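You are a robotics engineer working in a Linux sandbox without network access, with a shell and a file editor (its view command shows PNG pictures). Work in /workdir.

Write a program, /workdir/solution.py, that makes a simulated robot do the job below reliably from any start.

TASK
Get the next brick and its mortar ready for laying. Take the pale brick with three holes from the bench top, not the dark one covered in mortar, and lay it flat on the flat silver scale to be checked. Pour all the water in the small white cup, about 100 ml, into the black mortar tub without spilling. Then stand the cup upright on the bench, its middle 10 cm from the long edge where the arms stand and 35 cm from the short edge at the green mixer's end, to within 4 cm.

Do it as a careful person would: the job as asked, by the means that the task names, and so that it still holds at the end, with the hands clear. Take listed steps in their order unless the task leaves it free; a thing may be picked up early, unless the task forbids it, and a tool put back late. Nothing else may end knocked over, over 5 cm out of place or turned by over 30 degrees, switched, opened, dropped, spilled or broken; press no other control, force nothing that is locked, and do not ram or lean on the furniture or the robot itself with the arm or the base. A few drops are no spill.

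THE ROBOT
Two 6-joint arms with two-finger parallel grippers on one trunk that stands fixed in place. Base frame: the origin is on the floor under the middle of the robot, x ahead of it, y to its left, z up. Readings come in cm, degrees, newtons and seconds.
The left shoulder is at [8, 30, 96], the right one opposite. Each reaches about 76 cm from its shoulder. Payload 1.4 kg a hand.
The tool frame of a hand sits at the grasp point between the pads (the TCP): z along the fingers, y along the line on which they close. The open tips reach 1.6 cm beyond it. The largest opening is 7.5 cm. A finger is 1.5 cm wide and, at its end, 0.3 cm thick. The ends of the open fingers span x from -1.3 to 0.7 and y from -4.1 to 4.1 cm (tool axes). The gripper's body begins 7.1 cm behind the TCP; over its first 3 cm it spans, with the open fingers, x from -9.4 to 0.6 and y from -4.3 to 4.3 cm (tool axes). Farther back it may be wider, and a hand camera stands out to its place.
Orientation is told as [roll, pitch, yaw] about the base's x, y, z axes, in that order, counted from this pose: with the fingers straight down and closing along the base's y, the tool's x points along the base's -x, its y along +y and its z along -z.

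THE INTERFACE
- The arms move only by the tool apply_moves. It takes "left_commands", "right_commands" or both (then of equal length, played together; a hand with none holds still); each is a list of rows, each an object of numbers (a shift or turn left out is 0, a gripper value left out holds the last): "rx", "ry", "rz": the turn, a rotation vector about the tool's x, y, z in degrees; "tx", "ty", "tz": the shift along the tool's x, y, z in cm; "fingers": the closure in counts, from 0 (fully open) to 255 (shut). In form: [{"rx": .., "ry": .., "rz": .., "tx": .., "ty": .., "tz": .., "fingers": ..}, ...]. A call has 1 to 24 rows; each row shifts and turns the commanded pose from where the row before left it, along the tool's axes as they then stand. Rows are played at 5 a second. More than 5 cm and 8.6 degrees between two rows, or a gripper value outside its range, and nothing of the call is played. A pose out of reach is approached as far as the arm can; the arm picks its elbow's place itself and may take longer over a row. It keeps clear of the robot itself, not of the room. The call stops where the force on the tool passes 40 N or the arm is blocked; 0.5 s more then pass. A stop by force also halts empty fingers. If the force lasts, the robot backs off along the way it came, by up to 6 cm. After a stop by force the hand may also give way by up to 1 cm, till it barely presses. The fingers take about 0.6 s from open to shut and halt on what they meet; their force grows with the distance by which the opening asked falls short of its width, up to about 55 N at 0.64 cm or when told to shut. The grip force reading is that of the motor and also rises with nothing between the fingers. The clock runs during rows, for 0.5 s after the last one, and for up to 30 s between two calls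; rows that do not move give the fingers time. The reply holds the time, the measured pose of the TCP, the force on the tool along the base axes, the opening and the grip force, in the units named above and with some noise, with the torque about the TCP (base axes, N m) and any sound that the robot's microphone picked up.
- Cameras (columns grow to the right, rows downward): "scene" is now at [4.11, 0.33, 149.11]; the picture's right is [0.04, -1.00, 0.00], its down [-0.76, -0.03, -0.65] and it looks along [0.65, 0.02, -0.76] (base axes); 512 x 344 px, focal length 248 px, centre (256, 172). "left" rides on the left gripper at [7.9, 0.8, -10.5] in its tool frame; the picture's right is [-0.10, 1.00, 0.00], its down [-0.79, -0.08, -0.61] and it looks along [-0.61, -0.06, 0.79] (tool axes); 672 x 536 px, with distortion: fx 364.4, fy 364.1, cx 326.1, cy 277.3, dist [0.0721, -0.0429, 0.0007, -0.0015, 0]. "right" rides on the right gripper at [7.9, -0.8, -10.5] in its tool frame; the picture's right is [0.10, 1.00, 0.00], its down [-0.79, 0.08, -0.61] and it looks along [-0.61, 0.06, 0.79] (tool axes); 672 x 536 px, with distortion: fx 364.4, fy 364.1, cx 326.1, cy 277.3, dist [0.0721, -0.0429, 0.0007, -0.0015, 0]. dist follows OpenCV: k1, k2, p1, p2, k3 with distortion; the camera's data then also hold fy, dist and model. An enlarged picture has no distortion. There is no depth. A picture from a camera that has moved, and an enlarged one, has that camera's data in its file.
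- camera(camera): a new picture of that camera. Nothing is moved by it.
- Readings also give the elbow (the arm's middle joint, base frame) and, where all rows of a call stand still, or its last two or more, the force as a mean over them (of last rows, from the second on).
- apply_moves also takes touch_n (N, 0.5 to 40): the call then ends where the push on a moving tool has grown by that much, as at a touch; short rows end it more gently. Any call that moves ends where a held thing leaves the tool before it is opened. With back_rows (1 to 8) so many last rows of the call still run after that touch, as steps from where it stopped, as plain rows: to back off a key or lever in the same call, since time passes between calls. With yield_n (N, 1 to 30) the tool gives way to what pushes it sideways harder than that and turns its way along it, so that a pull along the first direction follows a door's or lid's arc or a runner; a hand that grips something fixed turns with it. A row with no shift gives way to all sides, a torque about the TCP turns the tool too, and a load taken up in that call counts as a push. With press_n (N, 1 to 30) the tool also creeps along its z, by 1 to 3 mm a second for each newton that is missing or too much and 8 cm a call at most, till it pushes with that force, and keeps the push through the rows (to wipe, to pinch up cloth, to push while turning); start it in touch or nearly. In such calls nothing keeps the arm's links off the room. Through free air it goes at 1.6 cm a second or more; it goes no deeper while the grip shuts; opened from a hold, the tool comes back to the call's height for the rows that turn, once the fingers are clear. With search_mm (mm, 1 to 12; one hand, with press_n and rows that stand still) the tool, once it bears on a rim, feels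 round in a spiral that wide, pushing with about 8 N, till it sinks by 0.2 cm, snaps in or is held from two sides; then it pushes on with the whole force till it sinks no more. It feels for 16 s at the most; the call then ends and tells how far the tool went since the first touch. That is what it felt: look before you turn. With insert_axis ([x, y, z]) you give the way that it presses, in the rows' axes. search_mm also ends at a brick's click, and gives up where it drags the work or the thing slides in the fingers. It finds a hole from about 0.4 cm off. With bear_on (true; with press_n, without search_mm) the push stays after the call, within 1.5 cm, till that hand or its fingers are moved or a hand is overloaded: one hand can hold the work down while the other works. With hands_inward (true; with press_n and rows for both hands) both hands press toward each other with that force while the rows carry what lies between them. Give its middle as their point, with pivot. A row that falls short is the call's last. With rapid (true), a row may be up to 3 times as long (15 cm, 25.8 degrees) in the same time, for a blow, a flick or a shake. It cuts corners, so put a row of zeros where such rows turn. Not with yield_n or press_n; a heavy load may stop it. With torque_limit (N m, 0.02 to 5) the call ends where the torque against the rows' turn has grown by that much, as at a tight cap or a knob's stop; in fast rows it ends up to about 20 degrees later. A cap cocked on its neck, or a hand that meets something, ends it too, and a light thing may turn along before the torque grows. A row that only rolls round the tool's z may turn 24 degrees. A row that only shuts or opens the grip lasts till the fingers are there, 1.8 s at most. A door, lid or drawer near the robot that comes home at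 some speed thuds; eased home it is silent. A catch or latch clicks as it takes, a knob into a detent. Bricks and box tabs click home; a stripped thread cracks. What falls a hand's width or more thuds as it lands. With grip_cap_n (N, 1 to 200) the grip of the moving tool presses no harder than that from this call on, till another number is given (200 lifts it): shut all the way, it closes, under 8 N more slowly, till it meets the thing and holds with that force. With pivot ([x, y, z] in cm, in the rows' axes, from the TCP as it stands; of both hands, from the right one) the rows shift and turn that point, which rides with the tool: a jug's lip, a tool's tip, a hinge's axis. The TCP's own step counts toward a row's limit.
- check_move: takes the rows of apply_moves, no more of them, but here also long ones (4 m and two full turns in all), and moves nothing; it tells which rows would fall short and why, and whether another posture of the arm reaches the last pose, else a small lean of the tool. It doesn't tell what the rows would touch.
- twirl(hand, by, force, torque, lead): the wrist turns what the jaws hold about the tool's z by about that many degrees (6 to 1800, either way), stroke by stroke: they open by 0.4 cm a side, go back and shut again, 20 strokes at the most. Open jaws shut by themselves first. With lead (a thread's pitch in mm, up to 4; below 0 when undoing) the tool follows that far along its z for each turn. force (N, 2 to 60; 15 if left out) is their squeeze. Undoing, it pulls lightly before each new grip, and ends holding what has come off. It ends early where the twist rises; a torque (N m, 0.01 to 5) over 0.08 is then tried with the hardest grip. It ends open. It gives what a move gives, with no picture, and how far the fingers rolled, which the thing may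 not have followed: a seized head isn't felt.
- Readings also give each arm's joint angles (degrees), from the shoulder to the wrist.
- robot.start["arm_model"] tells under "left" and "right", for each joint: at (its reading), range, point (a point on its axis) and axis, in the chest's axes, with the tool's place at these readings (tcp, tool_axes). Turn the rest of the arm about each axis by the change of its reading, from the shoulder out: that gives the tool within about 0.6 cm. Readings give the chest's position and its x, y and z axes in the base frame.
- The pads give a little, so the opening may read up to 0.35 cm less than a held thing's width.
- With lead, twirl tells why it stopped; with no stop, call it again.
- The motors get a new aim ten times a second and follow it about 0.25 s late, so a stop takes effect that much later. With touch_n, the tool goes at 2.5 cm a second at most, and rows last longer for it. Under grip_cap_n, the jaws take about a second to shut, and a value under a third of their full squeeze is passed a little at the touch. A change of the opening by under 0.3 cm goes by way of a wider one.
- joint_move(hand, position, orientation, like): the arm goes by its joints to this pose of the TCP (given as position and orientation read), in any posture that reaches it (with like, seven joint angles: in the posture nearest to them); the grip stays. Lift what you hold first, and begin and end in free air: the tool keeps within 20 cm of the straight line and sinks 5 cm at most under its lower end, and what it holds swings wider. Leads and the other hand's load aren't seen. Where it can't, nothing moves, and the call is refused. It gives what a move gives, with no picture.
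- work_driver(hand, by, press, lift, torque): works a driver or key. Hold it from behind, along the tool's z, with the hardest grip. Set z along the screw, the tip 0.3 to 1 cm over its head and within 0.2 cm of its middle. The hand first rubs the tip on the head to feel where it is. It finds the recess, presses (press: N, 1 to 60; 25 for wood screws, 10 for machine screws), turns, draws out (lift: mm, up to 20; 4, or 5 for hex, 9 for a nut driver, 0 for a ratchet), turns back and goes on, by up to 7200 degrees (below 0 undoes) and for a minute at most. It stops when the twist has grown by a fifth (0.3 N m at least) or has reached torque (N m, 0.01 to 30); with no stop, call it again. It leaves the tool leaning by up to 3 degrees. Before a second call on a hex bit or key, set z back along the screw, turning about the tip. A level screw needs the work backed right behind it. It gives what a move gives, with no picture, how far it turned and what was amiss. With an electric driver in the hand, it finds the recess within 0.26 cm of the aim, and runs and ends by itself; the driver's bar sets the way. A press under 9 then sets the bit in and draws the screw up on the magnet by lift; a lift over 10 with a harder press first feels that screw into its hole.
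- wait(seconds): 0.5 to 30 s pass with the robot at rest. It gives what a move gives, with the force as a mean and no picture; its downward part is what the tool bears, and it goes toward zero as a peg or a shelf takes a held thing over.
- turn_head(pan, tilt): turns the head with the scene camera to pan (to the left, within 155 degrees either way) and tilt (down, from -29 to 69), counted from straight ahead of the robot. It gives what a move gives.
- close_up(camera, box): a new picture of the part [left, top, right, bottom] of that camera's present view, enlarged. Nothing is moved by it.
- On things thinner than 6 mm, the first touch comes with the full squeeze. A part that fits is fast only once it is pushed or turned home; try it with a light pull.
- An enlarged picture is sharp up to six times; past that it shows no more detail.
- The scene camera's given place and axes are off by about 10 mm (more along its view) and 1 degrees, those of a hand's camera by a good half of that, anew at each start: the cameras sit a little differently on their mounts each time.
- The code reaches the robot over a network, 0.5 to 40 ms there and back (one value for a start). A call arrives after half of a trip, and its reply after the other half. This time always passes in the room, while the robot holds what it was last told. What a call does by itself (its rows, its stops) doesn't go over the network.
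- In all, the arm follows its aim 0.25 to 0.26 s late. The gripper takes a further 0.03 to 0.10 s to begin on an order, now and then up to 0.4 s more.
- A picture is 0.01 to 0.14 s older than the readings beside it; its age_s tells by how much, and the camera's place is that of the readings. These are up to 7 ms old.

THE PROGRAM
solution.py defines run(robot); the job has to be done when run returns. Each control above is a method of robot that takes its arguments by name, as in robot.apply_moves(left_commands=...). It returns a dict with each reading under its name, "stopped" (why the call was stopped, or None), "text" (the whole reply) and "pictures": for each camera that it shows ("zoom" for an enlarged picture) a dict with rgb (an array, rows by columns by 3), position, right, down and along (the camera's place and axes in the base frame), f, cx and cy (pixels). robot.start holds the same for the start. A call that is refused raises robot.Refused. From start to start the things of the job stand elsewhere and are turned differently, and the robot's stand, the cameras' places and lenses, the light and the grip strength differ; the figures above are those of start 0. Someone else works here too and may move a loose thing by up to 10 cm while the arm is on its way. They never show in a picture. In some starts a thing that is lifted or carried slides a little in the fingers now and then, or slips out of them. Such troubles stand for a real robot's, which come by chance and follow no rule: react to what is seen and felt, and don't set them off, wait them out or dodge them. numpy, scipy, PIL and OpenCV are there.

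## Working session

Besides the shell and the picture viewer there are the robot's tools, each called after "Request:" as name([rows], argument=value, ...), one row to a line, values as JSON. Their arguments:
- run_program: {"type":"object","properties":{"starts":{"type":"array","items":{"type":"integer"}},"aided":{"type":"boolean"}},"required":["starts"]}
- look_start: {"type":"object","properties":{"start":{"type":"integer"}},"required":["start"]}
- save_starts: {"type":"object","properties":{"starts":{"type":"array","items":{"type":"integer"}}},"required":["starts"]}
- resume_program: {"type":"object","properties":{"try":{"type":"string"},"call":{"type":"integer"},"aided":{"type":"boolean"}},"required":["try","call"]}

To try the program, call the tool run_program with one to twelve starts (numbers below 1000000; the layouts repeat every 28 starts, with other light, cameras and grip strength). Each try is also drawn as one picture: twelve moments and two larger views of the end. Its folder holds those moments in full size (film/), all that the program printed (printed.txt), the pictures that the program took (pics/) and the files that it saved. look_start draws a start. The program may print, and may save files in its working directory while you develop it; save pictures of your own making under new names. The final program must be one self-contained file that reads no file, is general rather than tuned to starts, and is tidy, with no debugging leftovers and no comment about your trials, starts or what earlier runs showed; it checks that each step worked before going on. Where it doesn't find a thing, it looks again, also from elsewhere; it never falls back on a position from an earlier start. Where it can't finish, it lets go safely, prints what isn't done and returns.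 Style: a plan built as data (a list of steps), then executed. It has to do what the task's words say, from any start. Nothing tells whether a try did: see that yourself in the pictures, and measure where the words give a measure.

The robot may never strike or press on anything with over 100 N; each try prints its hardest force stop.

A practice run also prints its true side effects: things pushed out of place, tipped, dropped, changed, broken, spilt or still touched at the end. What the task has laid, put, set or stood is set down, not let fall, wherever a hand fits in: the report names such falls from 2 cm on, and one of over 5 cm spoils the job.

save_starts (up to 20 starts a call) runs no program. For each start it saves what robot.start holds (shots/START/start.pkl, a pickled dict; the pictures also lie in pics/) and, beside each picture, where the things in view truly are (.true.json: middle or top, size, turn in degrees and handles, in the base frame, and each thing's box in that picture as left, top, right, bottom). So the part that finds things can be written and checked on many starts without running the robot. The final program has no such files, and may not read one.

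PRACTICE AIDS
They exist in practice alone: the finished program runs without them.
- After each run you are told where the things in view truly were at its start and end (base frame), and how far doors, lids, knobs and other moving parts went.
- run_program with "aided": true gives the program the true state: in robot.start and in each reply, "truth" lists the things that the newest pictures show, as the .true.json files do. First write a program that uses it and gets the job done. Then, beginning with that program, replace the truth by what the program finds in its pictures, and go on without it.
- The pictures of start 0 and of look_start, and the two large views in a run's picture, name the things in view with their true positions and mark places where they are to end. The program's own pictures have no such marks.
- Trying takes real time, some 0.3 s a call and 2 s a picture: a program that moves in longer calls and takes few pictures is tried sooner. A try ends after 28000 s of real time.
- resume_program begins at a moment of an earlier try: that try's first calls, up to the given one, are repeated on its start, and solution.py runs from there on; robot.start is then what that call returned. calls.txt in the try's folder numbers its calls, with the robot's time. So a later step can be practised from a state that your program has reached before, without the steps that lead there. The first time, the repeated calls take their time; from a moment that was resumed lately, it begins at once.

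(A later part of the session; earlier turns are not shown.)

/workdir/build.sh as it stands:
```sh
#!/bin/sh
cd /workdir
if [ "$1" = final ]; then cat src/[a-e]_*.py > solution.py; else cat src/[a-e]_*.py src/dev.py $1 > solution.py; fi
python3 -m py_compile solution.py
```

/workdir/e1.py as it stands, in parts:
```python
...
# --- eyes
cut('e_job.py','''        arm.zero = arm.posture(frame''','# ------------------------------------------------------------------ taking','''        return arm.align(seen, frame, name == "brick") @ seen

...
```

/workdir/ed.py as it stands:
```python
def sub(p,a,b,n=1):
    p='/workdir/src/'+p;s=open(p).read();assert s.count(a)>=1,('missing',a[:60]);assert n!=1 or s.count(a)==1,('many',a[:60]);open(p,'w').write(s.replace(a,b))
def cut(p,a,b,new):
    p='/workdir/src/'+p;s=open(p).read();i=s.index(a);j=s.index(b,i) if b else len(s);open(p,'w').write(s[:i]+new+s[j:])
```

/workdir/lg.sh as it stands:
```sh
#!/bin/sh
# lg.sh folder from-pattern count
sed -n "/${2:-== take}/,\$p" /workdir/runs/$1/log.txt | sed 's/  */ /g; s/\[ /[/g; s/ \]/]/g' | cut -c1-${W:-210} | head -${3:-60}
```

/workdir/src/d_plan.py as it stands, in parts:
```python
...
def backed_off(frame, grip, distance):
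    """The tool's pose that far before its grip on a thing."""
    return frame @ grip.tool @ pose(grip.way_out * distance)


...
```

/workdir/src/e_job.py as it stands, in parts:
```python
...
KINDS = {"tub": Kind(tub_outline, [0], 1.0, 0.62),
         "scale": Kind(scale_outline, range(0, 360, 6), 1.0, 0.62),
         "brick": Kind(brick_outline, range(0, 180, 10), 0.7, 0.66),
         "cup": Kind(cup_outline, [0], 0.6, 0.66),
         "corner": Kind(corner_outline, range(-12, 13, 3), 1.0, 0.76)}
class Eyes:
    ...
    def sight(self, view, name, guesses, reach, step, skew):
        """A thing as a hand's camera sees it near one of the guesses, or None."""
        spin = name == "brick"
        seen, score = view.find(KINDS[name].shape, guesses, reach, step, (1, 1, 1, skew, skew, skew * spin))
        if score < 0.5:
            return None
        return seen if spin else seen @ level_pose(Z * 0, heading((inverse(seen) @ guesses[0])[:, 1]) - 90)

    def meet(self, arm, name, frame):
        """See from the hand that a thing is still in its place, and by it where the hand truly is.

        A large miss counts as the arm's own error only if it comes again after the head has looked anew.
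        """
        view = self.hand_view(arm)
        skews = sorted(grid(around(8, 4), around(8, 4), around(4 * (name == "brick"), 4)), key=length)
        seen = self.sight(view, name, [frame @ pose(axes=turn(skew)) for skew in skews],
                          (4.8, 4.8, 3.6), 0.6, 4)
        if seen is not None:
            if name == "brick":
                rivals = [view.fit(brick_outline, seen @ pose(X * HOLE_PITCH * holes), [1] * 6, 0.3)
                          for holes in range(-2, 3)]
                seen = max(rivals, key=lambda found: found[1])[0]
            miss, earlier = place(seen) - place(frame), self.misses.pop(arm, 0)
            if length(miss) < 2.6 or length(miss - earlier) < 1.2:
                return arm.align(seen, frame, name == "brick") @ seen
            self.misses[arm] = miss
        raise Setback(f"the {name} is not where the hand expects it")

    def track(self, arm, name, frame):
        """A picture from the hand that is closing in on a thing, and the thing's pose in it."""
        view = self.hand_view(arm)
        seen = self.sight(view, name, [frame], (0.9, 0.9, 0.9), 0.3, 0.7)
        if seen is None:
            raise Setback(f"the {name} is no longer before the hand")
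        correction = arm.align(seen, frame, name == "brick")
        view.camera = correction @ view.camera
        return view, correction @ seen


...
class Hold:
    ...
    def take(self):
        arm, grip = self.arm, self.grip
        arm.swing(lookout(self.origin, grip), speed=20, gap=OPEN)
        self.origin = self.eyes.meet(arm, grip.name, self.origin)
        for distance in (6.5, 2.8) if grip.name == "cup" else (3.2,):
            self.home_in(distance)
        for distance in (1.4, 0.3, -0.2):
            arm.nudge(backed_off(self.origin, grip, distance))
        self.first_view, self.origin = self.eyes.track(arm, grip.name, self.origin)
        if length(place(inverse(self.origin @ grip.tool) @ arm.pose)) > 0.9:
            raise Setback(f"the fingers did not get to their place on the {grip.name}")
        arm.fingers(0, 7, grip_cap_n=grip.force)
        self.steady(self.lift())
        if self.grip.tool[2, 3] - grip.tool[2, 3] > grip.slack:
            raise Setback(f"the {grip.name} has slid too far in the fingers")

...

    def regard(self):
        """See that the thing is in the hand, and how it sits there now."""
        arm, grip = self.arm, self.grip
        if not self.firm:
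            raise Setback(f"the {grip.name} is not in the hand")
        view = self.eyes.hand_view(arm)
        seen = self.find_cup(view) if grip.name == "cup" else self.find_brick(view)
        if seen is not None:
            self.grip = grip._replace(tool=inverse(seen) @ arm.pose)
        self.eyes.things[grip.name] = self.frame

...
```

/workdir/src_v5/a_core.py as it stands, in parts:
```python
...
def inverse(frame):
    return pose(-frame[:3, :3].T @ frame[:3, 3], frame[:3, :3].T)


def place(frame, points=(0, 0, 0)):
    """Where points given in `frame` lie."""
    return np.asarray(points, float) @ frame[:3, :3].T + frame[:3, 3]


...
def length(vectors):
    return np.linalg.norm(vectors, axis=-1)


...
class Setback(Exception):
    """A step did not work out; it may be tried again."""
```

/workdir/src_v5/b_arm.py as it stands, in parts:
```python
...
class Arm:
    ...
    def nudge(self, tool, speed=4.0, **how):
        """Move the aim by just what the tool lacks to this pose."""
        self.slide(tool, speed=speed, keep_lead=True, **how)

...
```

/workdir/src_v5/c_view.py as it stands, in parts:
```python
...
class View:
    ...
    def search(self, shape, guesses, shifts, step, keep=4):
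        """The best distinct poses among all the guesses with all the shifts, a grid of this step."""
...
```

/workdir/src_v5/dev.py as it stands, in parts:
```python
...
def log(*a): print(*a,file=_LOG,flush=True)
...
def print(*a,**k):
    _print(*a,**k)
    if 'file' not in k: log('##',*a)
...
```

```bash
cd /workdir && python3 - <<'E'
from ed import *
sub('e_job.py','(4.8, 4.8, 3.6), 0.6, 4)','(4.8, 4.8, 3.2), 0.8, 4)')
E
cat > t29.py <<'E'
import re,glob,numpy as np
num=lambda s:np.array(list(map(float,re.findall(r'-?\d+\.?\d*',s))))
D={};S={};G={}
for f in sorted(glob.glob('runs/0[3-5]*/log.txt')):
    L=open(f).read().split('\n');o=None
    for i,l in enumerate(L):
        m=re.match(r'== take (\w+) (\w+) w\S+ (\[.*?\]).*roll \S+ (\[.*?\])',l)
        if m: o=num(m[4]);n=m[1];first=True;g=num(m[3])
        k=re.match(r'\s+find h (\w+) (\S+) (\[.*?\]) yaw \S+ up (\[.*?\])',l)
        if k and k[1]=='fingers': S.setdefault('fingers',[]).append(float(k[2]))
        if k and L[i+1].startswith('  track'):
            S.setdefault(n,[]).append(float(k[2]))
            if first: D.setdefault(n,[]).append((np.abs(num(k[3])-o).max(),np.linalg.norm(num(k[4]))));first=False
            last=num(re.search(r'\[.*?\]',L[i+1])[0])
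            if 'mv' in L[i+2] and float(re.search(r'gap (\S+)',L[i+2])[1])<(7 if n=='cup' else 3.5): G.setdefault(n,[]).append(np.linalg.norm(last-g))
        if k and re.match(r'  (held|SLID) cup',L[i+1]): S.setdefault('held cup',[]).append(float(k[2]))
        if l.startswith('calib'): G.setdefault('calib',[]).append(float(l.split()[2]))
        k=re.match(r'\s+find H corner (\S+)',l)
        if k: S.setdefault('corner',[]).append(float(k[1]))
for n,v in D.items(): print('first track',n,len(v),np.percentile(v,[50,90,99,100],axis=0).T.round(2))
for n,v in S.items(): print('score',n,len(v),np.percentile(v,[0,1,10,50]).round(2))
for n,v in G.items(): print('miss',n,len(v),np.percentile(v,[50,90,99,100]).round(2))
E
python3 t29.py; time python3 t28.py
```

```text
first track brick 93 [[0.09 0.26 1.27 1.47]
 [0.58 1.9  7.95 8.2 ]]
first track cup 82 [[0.39 0.72 1.34 1.54]
 [0.5  1.03 1.27 1.33]]
score corner 85 [0.87 0.87 0.89 0.91]
score fingers 151 [0.71 0.73 0.79 0.85]
score brick 209 [0.62 0.63 0.66 0.72]
score cup 368 [0.67 0.75 0.8  0.86]
score held cup 1360 [0.51 0.63 0.78 0.86]
miss calib 85 [0.45 0.5  0.53 0.55]
miss brick 93 [0.2  0.35 0.58 0.6 ]
miss cup 82 [0.28 0.39 0.51 0.53]
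brick 41 [0.67 0.02 0.02 1.99] [2.03 0.27 0.27 3.49] [0 0 0 0]
cup 40 [0.67 0.04 0.03 0.63] [1.54 0.45 0.39 1.27] [0 0 0 0]
real	3m3.225s
user	5m39.111s
sys	0m0.587s
```

```bash
cd /workdir && python3 - <<'E'
from ed import *
sub('e_job.py','(0.9, 0.9, 0.9), 0.3, 0.7)','(1.5, 1.5, 1.5), 0.3, 0.7)')
sub('e_job.py','''        for distance in (1.4, 0.3, -0.2):
            arm.nudge(backed_off(self.origin, grip, distance))
        self.first_view, self.origin = self.eyes.track(arm, grip.name, self.origin)
        if length(place(inverse(self.origin @ grip.tool) @ arm.pose)) > 0.9:
            raise Setback(f"the fingers did not get to their place on the {grip.name}")
''','''        self.enter()
''')
sub('e_job.py','''    def regard(self):''','''    def enter(self):
        """Bring the open fingers the rest of the way, and see that they have got there."""
        arm, grip = self.arm, self.grip
        for distances in ((1.4, 0.3, -0.2), (-0.2,), (-0.2,)):
            for distance in distances:
                arm.nudge(backed_off(self.origin, grip, distance))
            self.first_view, self.origin = self.eyes.track(arm, grip.name, self.origin)
            if length(place(inverse(self.origin @ grip.tool) @ arm.pose)) < 0.8:
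                return
        raise Setback(f"the fingers did not get to their place on the {grip.name}")

    def regard(self):''')
E
./build.sh
```

```text
(no output)
```

Request:
run_program(starts=[323,351,273,249,250,251])

```text
start 323: the program ran to its end; ended at 297 s after 208 calls; force stops 0; side effects: none; picture: runs/055_start323/film.png
truly, at the start (base frame, cm): chipped brick middle [44.5, -52.8, 90.8], turned -115.0 degrees; kitchen scale middle [56.0, -29.6, 88.9], turned -90.0 degrees; dosing cup middle [42.5, 1.0, 92.3], turned 75.0 degrees; mortar tub middle [60.0, -9.6, 92.8], turned -90.0 degrees; bench front strip top [50.5, -28.0, 88.0], turned -90.0 degrees; gauging trowel middle [48.0, -80.5, 90.8], turned -90.0 degrees; kitchen scale tare button middle [47.3, -36.1, 89.9], slid to -0.0 (shut 0.0, open 0.2); top tool chest drawer middle [55.2, 11.5, 64.6], slid to 0.0 (shut 0.0, open 37.5)
truly, at the end (base frame, cm): chipped brick middle [56.0, -29.3, 92.6], turned -90.0 degrees; kitchen scale middle [56.0, -29.6, 88.9], turned -90.0 degrees; dosing cup middle [46.9, 20.7, 92.3], turned 79.0 degrees; mortar tub middle [60.0, -9.6, 92.8], turned -90.0 degrees; bench front strip top [50.5, -28.0, 88.0], turned -90.0 degrees; gauging trowel middle [48.0, -80.5, 90.8], turned -90.0 degrees; kitchen scale tare button middle [47.3, -36.1, 89.9], slid to -0.0 (shut 0.0, open 0.2)
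truly, parts that move: kitchen scale tare button slides from 0 (shut) to 2 (open) mm: -0 at the start, -0 to -0 on the way, -0 at the end; top tool chest drawer slides from 0 (shut) to 375 (open) mm: 0 at the start, 0 to 0 on the way, 0 at the end; mixer switch turns from -60 (shut) to 60 (open) degrees: -60 at the start, -60 to -60 on the way, -60 at the end; belt start button slides from 0 (shut) to 4 (open) mm: -0 at the start, -0 to -0 on the way, -0 at the end; belt stop button slides from 0 (shut) to 4 (open) mm: -0 at the start, -0 to -0 on the way, -0 at the end; belt direction switch turns from -35 (shut) to 35 (open) degrees: -35 at the start, -35 to -35 on the way, -35 at the end; belt speed switch turns from -35 (shut) to 35 (open) degrees: -35 at the start, -35 to -35 on the way, -35 at the end; emergency stop slides from 0 (shut) to 7 (open) mm: 0 at the start, 0 to 0 on the way, 0 at the end
stand the cup upright at its place: the cup is not where the hand expects it
stand the cup upright at its place: the cup is no longer before the hand
All done.

start 351: the program ran to its end; ended at 278 s after 195 calls; force stops 0; side effects: none; picture: runs/055_start351/film.png
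truly, at the start (base frame, cm): chipped brick middle [44.5, -52.8, 90.8], turned -115.0 degrees; kitchen scale middle [56.0, -29.6, 88.9], turned -90.0 degrees; dosing cup middle [42.5, 1.0, 92.3], turned 75.0 degrees; mortar tub middle [60.0, -9.6, 92.8], turned -90.0 degrees; bench front strip top [50.5, -28.0, 88.0], turned -90.0 degrees; gauging trowel middle [48.0, -80.5, 90.8], turned -90.0 degrees; kitchen scale tare button middle [47.3, -36.1, 89.9], slid to -0.0 (shut 0.0, open 0.2); top tool chest drawer middle [55.2, 11.5, 64.6], slid to 0.0 (shut 0.0, open 37.5)
truly, at the end (base frame, cm): chipped brick middle [56.2, -29.6, 92.6], turned -90.0 degrees; kitchen scale middle [56.0, -29.6, 88.9], turned -90.0 degrees; dosing cup middle [47.0, 20.4, 92.3], turned 98.0 degrees; mortar tub middle [60.0, -9.6, 92.8], turned -90.0 degrees; bench front strip top [50.5, -28.0, 88.0], turned -90.0 degrees; gauging trowel middle [48.0, -80.5, 90.8], turned -90.0 degrees; kitchen scale tare button middle [47.3, -36.1, 89.9], slid to -0.0 (shut 0.0, open 0.2)
truly, parts that move: kitchen scale tare button slides from 0 (shut) to 2 (open) mm: -0 at the start, -0 to -0 on the way, -0 at the end; top tool chest drawer slides from 0 (shut) to 375 (open) mm: 0 at the start, 0 to 0 on the way, 0 at the end; mixer switch turns from -60 (shut) to 60 (open) degrees: -60 at the start, -60 to -60 on the way, -60 at the end; belt start button slides from 0 (shut) to 4 (open) mm: -0 at the start, -0 to -0 on the way, -0 at the end; belt stop button slides from 0 (shut) to 4 (open) mm: -0 at the start, -0 to -0 on the way, -0 at the end; belt direction switch turns from -35 (shut) to 35 (open) degrees: -35 at the start, -35 to -35 on the way, -35 at the end; belt speed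 switch turns from -35 (shut) to 35 (open) degrees: -35 at the start, -35 to -35 on the way, -35 at the end; emergency stop slides from 0 (shut) to 7 (open) mm: 0 at the start, 0 to 0 on the way, 0 at the end
stand the cup upright at its place: the cup is not where the hand expects it
All done.

start 273: the program ran to its end; ended at 197 s after 141 calls; force stops 0; side effects: none; picture: runs/055_start273/film.png
truly, at the start (base frame, cm): chipped brick middle [53.1, -43.1, 90.8], turned -168.0 degrees; kitchen scale middle [51.9, -21.8, 88.9], turned 89.0 degrees; dosing cup middle [43.3, 0.2, 92.3], turned -86.0 degrees; mortar tub middle [60.0, 0.9, 92.8], turned -90.0 degrees; bench front strip top [50.5, -28.0, 88.0], turned -90.0 degrees; gauging trowel middle [48.0, -80.5, 90.8], turned -90.0 degrees; top tool chest drawer middle [55.2, 11.5, 64.6], slid to 0.0 (shut 0.0, open 37.5)
truly, at the end (base frame, cm): chipped brick middle [51.4, -22.0, 92.6], turned 168.0 degrees; kitchen scale middle [51.9, -21.8, 88.9], turned 89.0 degrees; dosing cup middle [47.3, 20.4, 92.3], turned -61.0 degrees; mortar tub middle [60.0, 0.9, 92.8], turned -90.0 degrees; gauging trowel middle [48.0, -80.5, 90.8], turned -90.0 degrees
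truly, parts that move: top tool chest drawer slides from 0 (shut) to 375 (open) mm: 0 at the start, 0 to 0 on the way, 0 at the end; kitchen scale tare button slides from 0 (shut) to 2 (open) mm: -0 at the start, -0 to -0 on the way, -0 at the end; belt start button slides from 0 (shut) to 4 (open) mm: -0 at the start, -0 to -0 on the way, -0 at the end; belt direction switch turns from -35 (shut) to 35 (open) degrees: -35 at the start, -35 to -35 on the way, -35 at the end; belt speed switch turns from -35 (shut) to 35 (open) degrees: -35 at the start, -35 to -35 on the way, -35 at the end; emergency stop slides from 0 (shut) to 7 (open) mm: 0 at the start, 0 to 0 on the way, 0 at the end; feed power switch turns from 0 (shut) to 90 (open) degrees: 90 at the start, 90 to 90 on the way, 90 at the end; second tool chest drawer slides from 0 (shut) to 375 (open) mm: 0 at the start, 0 to 0 on the way, 0 at the end
All done.

start 249: the program ran to its end; ended at 266 s after 182 calls; force stops 0; side effects: none; picture: runs/055_start249/film.png
truly, at the start (base frame, cm): chipped brick middle [45.9, -37.6, 90.8], turned -16.0 degrees; kitchen scale middle [44.5, -15.1, 88.9], turned 83.0 degrees; dosing cup middle [37.4, 10.1, 92.3], turned -34.0 degrees; mortar tub middle [55.0, 8.0, 92.8], turned -90.0 degrees; bench front strip top [45.5, -13.0, 88.0], turned -90.0 degrees; gauging trowel middle [43.0, -65.5, 90.8], turned -90.0 degrees; measuring jug middle [68.0, 16.1, 95.2], turned 90.0 degrees; top tool chest drawer middle [50.2, 26.5, 64.6], slid to 0.0 (shut 0.0, open 37.5)
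truly, at the end (base frame, cm): chipped brick middle [45.0, -15.6, 92.6], turned -17.0 degrees; kitchen scale middle [44.5, -15.1, 88.9], turned 83.0 degrees; dosing cup middle [43.1, 33.9, 92.3], turned -40.0 degrees; mortar tub middle [55.0, 8.0, 92.8], turned -90.0 degrees; gauging trowel middle [43.0, -65.5, 90.8], turned -90.0 degrees; wire brush middle [61.5, -71.0, 90.0], turned -90.0 degrees; belt stop button middle [65.4, -52.2, 94.3], slid to -0.0 (shut 0.0, open 0.4)
truly, parts that move: top tool chest drawer slides from 0 (shut) to 375 (open) mm: 0 at the start, 0 to 0 on the way, 0 at the end; belt stop button slides from 0 (shut) to 4 (open) mm: -0 at the start, -0 to -0 on the way, -0 at the end; belt start button slides from 0 (shut) to 4 (open) mm: -0 at the start, -0 to -0 on the way, -0 at the end; belt direction switch turns from -35 (shut) to 35 (open) degrees: -35 at the start, -35 to -35 on the way, -35 at the end; belt speed switch turns from -35 (shut) to 35 (open) degrees: -35 at the start, -35 to -35 on the way, -35 at the end; kitchen scale tare button slides from 0 (shut) to 2 (open) mm: -0 at the start, -0 to -0 on the way, -0 at the end; emergency stop slides from 0 (shut) to 7 (open) mm: 0 at the start, 0 to 0 on the way, 0 at the end; feed power switch turns from 0 (shut) to 90 (open) degrees: 90 at the start, 90 to 90 on the way, 90 at the end
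lay the pale brick flat on the scale: the brick is no longer before the hand
pour the cup's water into the mortar tub: the cup has slid too far in the fingers
All done.

start 250: the program ran to its end; ended at 183 s after 125 calls; force stops 0; side effects: none; picture: runs/055_start250/film.png
truly, at the start (base frame, cm): chipped brick middle [49.6, -25.1, 90.8], turned -70.0 degrees; kitchen scale middle [51.0, -1.3, 88.9], turned -90.0 degrees; dosing cup middle [39.7, 17.9, 92.3], turned -177.0 degrees; mortar tub middle [55.0, 18.7, 92.8], turned -90.0 degrees; bench front strip top [45.5, -23.0, 88.0], turned -90.0 degrees; top tool chest drawer middle [50.2, 16.5, 64.6], slid to 0.0 (shut 0.0, open 37.5); measuring jug middle [68.0, 26.8, 95.2], turned 90.0 degrees; belt start button middle [65.4, -55.6, 94.3], slid to -0.0 (shut 0.0, open 0.4); second tool chest drawer middle [50.2, 16.5, 51.0], slid to 0.0 (shut 0.0, open 37.5)
truly, at the end (base frame, cm): chipped brick middle [49.4, -1.2, 92.6], turned -60.0 degrees; kitchen scale middle [51.0, -1.3, 88.9], turned -90.0 degrees; dosing cup middle [42.8, 24.9, 92.3], turned -166.0 degrees; mortar tub middle [55.0, 18.7, 92.8], turned -90.0 degrees; bench front strip top [45.5, -23.0, 88.0], turned -90.0 degrees; gauging trowel middle [43.0, -75.5, 90.8], turned -90.0 degrees; belt stop button middle [65.4, -62.2, 94.3], slid to -0.0 (shut 0.0, open 0.4)
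truly, parts that move: top tool chest drawer slides from 0 (shut) to 375 (open) mm: 0 at the start, 0 to 0 on the way, 0 at the end; belt start button slides from 0 (shut) to 4 (open) mm: -0 at the start, -0 to -0 on the way, -0 at the end; second tool chest drawer slides from 0 (shut) to 375 (open) mm: 0 at the start, 0 to 0 on the way, 0 at the end; mixer switch turns from -60 (shut) to 60 (open) degrees: -60 at the start, -60 to -60 on the way, -60 at the end; belt stop button slides from 0 (shut) to 4 (open) mm: -0 at the start, -0 to -0 on the way, -0 at the end; kitchen scale tare button slides from 0 (shut) to 2 (open) mm: -0 at the start, -0 to -0 on the way, -0 at the end; belt direction switch turns from -35 (shut) to 35 (open) degrees: -35 at the start, -35 to -35 on the way, -35 at the end; mixer paddle turns from 0 (shut) to 360 (open) degrees: -0 at the start, -0 to -0 on the way, -0 at the end
All done.

start 251: the program ran to its end; ended at 194 s after 136 calls; force stops 0; side effects: none; picture: runs/055_start251/film.png
truly, at the start (base frame, cm): chipped brick middle [41.9, -43.8, 90.8], turned -32.0 degrees; kitchen scale middle [51.0, -17.2, 88.9], turned -90.0 degrees; dosing cup middle [39.3, 3.7, 92.3], turned -13.0 degrees; mortar tub middle [55.0, 2.8, 92.8], turned -90.0 degrees; bench front strip top [45.5, -28.0, 88.0], turned -90.0 degrees; gauging trowel middle [43.0, -80.5, 90.8], turned -90.0 degrees; top tool chest drawer middle [50.2, 11.5, 64.6], slid to 0.0 (shut 0.0, open 37.5); measuring jug middle [68.0, 10.8, 95.2], turned 90.0 degrees; belt direction switch middle [71.7, -60.6, 94.4], turned to -35.0 degrees (shut -35.0, open 35.0); belt speed switch middle [71.7, -67.2, 94.4], turned to -35.0 degrees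 (shut -35.0, open 35.0)
truly, at the end (base frame, cm): chipped brick middle [50.5, -16.7, 92.6], turned -20.0 degrees; kitchen scale middle [51.0, -17.2, 88.9], turned -90.0 degrees; dosing cup middle [43.2, 19.3, 92.3], turned 30.0 degrees; mortar tub middle [55.0, 2.8, 92.8], turned -90.0 degrees; bench front strip top [45.5, -28.0, 88.0], turned -90.0 degrees; gauging trowel middle [43.0, -80.5, 90.8], turned -90.0 degrees
truly, parts that move: top tool chest drawer slides from 0 (shut) to 375 (open) mm: 0 at the start, 0 to 0 on the way, 0 at the end; belt direction switch turns from -35 (shut) to 35 (open) degrees: -35 at the start, -35 to -35 on the way, -35 at the end; belt speed switch turns from -35 (shut) to 35 (open) degrees: -35 at the start, -35 to -35 on the way, -35 at the end; mixer switch turns from -60 (shut) to 60 (open) degrees: -60 at the start, -60 to -60 on the way, -60 at the end; kitchen scale tare button slides from 0 (shut) to 2 (open) mm: -0 at the start, -0 to -0 on the way, -0 at the end; emergency stop slides from 0 (shut) to 7 (open) mm: 0 at the start, 0 to 0 on the way, 0 at the end; belt start button slides from 0 (shut) to 4 (open) mm: -0 at the start, -0 to -0 on the way, -0 at the end; belt stop button slides from 0 (shut) to 4 (open) mm: -0 at the start, -0 to -0 on the way, -0 at the end
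All done.
```

```bash
cd /workdir; ./build.sh final && cp solution.py final_v3.py; rm -rf src_v5; cp -r src src_v5; W=150 ./lg.sh 055_start323 "== take cup left" 200 | grep -E "find h cup|take|zero|glance cup|track|##" | head -24; echo; W=150 ./lg.sh 055_start249 "== take" 400 | grep -E "take|glance (cup|brick)|##|SLID|release"; grep -B4 "no longer before" runs/055_start249/log.txt | cut -c1-150
```

```text
== take cup left w6.1 [0. 0. 5.1] lean 60.0 roll 0.0 [44.3 1.13 88.] yaw -37.0 up [0. 0.]
 find h cup 0.85 [44.24 3.53 85.69] yaw -36.9 up [2.5 -2.9]
 zero [0. 0. 0. 0. 0. 0.] [-0. 0. 0.]
## stand the cup upright at its place: the cup is not where the hand expects it
 glance cup True [44.29 1.13 88.] yaw 38.9 up [0. 0.]
 glance cup True [44.29 1.13 88.] yaw 38.9 up [0. 0.]
== take cup left w6.1 [0. 0. 5.1] lean 60.0 roll 0.0 [44.29 1.13 88.] yaw -37.0 up [0. 0.]
 find h cup 0.86 [44.25 3.59 85.65] yaw -36.8 up [2.6 -3.2]
 zero [-1.47 -1.81 -0.65 -1.25 -1.08 0.42] [-0.52 -1.35 1.96]
 find h cup 0.50 [43.54 3.35 87.15] yaw -39.0 up [0.4 0.3]
## stand the cup upright at its place: the cup is no longer before the hand
 glance cup True [46.75 -5.47 88.] yaw 0.0 up [0. 0.]
 glance cup True [46.75 -5.47 88.] yaw 0.0 up [0. 0.]
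== take cup left w6.1 [0. 0. 5.1] lean 60.0 roll 0.0 [46.75 -5.47 88.] yaw -21.0 up [0. 0.]
 find h cup 0.88 [46.83 -5.57 88.67] yaw -21.1 up [-0.7 0.]
 zero [-1.32 -1.07 -0.74 -1.09 -1.21 0.97] [-0.58 -1.55 1.42]
 find h cup 0.81 [47.37 -6.22 87.7] yaw -20.5 up [0.2 0.2]
 track [-6.4 0.49 8.33] lean 59.2 roll 0.4 [-1.65 -2.81 0.44 -0.04 -0.43 1.15]
 find h cup 0.81 [46.74 -5.54 87.99] yaw -20.1 up [0.3 -0.1]
 track [-5.88 0.1 8.7] lean 60.6 roll -0.1 [-1.62 -2.68 0.17 0.2 -0.41 0.84]
 find h cup 0.78 [46.94 -5.62 88.24] yaw -20.2 up [0.2 -0.6]
 track [-3.07 0.2 6.23] lean 59.5 roll -0.1 [-1.62 -2.69 0.64 -0.03 -0.35 1.06]
 find h cup 0.87 [46.7 -5.72 88.01] yaw -20.1 up [0.6 -0.5]
 track [-2.31 0.06 6.6] lean 60.5 roll -0.2 [-1.47 -2.61 0.58 0.01 -0.17 0.84]

== take brick right w2.9 [0.26 3.06 5.1] lean 24.0 roll 0.0 [45.9 -37.42 88.] yaw 164.0 up [0. 0.]
## lay the pale brick flat on the scale: the brick is no longer before the hand
== release False [45.62 -37.39 91.18] yaw 164.0 up [-0.3 0.2]
 glance brick True [43.84 -44.36 88.] yaw 159.9 up [0. 0.]
== take brick right w2.9 [0.26 3.06 5.1] lean 24.0 roll 0.0 [43.84 -44.36 88.] yaw 159.9 up [0. 0.]
== release True [45. -14.7 90.11] yaw 162.9 up [-1.1 -0.1]
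 glance brick True [45.1 -15.44 89.7] yaw 163.3 up [0. 0.]
 glance cup True [37.46 10.26 88.] yaw 0.0 up [0. 0.]
== take cup left w6.1 [0. 0. 5.1] lean 60.0 roll 0.0 [37.46 10.26 88.] yaw -12.1 up [0. 0.]
 SLID cup [0.37 0.02 5.22] lean 60.8 roll -0.7 t 126.8 at [37.32 10.37 87.93] 
 SLID cup [0.5 -0.05 6.49] lean 55.9 roll -2.2 t 130.8 at [37.41 10.89 98.86] 
## pour the cup's water into the mortar tub: the cup has slid too far in the fingers
== release True [37.75 10.18 87.84] yaw -12.8 up [-1.1 0.5]
== release False [19.15 57.47 97.25] yaw 61.4 up [16. 20.6]
 glance cup True [37.77 10.03 88.] yaw -13.0 up [0. 0.]
== take cup left w6.1 [0. 0. 5.1] lean 60.0 roll 0.0 [37.77 10.03 88.] yaw -12.1 up [0. 0.]
== release True [42.52 35.01 87.27] yaw -12.1 up [-0.3 -0.3]
 glance cup True [43.16 34.06 88.] yaw 0.0 up [0. 0.]
 glance brick True [45.09 -15.44 89.7] yaw 163.3 up [0. 0.]
## All done.
  find h brick 0.80 [ 46.33 -37.88  88.05] yaw 162.8 up [-1.5  0.8]
  zero [ 0.14  0.6  -0.91  1.49  0.71  0.78] [-0.17  0.29 -0.05]
   mv r 39.5 p [ 44.5  -40.24  96.28] dq [-0.1  0.2 -0.3  0.3  0.   0.1] F [-3.2, 0.7, -2.2] gap 5.1 lee 26  
  find h brick 0.11 [ 45.53 -35.83  88.57] yaw 164.0 up [-0.6  0.2]
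## lay the pale brick flat on the scale: the brick is no longer before the hand
```

```bash
cd /workdir && grep -h "find h tub" runs/0[3-5]*/log.txt | awk '{print $4}' | sort | tr '\n' ' '; echo; grep -h -B1 -E "no longer before" runs/0[3-5]*/log.txt | grep find | awk '{print $3,$4}' | tr '\n' ';'; echo; grep -h "glance .* False" runs/05*/log.txt | awk '{print $2}' | sort | uniq -c; grep -h "^  stays" runs/05[1-5]*/log.txt | wc -l
```

```text
brick 0.20;brick 0.36;brick 0.15;brick 0.20;brick 0.12;brick 0.27;brick 0.15;brick 0.19;brick 0.18;brick 0.11;cup 0.50;
      8 tub
1012
```

```bash
cd /workdir && python3 - <<'E'
from ed import *
sub('e_job.py','        if score < 0.5:\n','        if score < KINDS[name].sure - 0.1:\n')
E
./build.sh final; cp solution.py final_v3.py; rm -rf src_v5; cp -r src src_v5; awk 'length>112{print FILENAME": "FNR": "length}' solution.py; grep -nE "truth|pickle|open\(|log\(|debug|TODO|start [0-9]" solution.py; python3 -m pyflakes solution.py 2>&1 | head; wc -l solution.py; python3 - <<'E'
import re,ast
s=open('/workdir/solution.py').read()
t=ast.parse(s)
names=[n.name for n in ast.walk(t) if isinstance(n,(ast.FunctionDef,ast.ClassDef))]+[x.id for n in t.body if isinstance(n,ast.Assign) for x in ast.walk(n.targets[0]) if isinstance(x,ast.Name)]
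print('unused:',[n for n in names if len(re.findall(r'\b'+n+r'\b',s))<2])
E
md5sum solution.py
```

```text
solution.py: 991: 114
399:        red, green, blue = np.moveaxis(np.log(self.rgb + 25), -1, 0)
python3.13: No module named pyflakes
1396 solution.py
unused: []
4d241b0ba4b68606fb2a3409c4f34d16  solution.py
```

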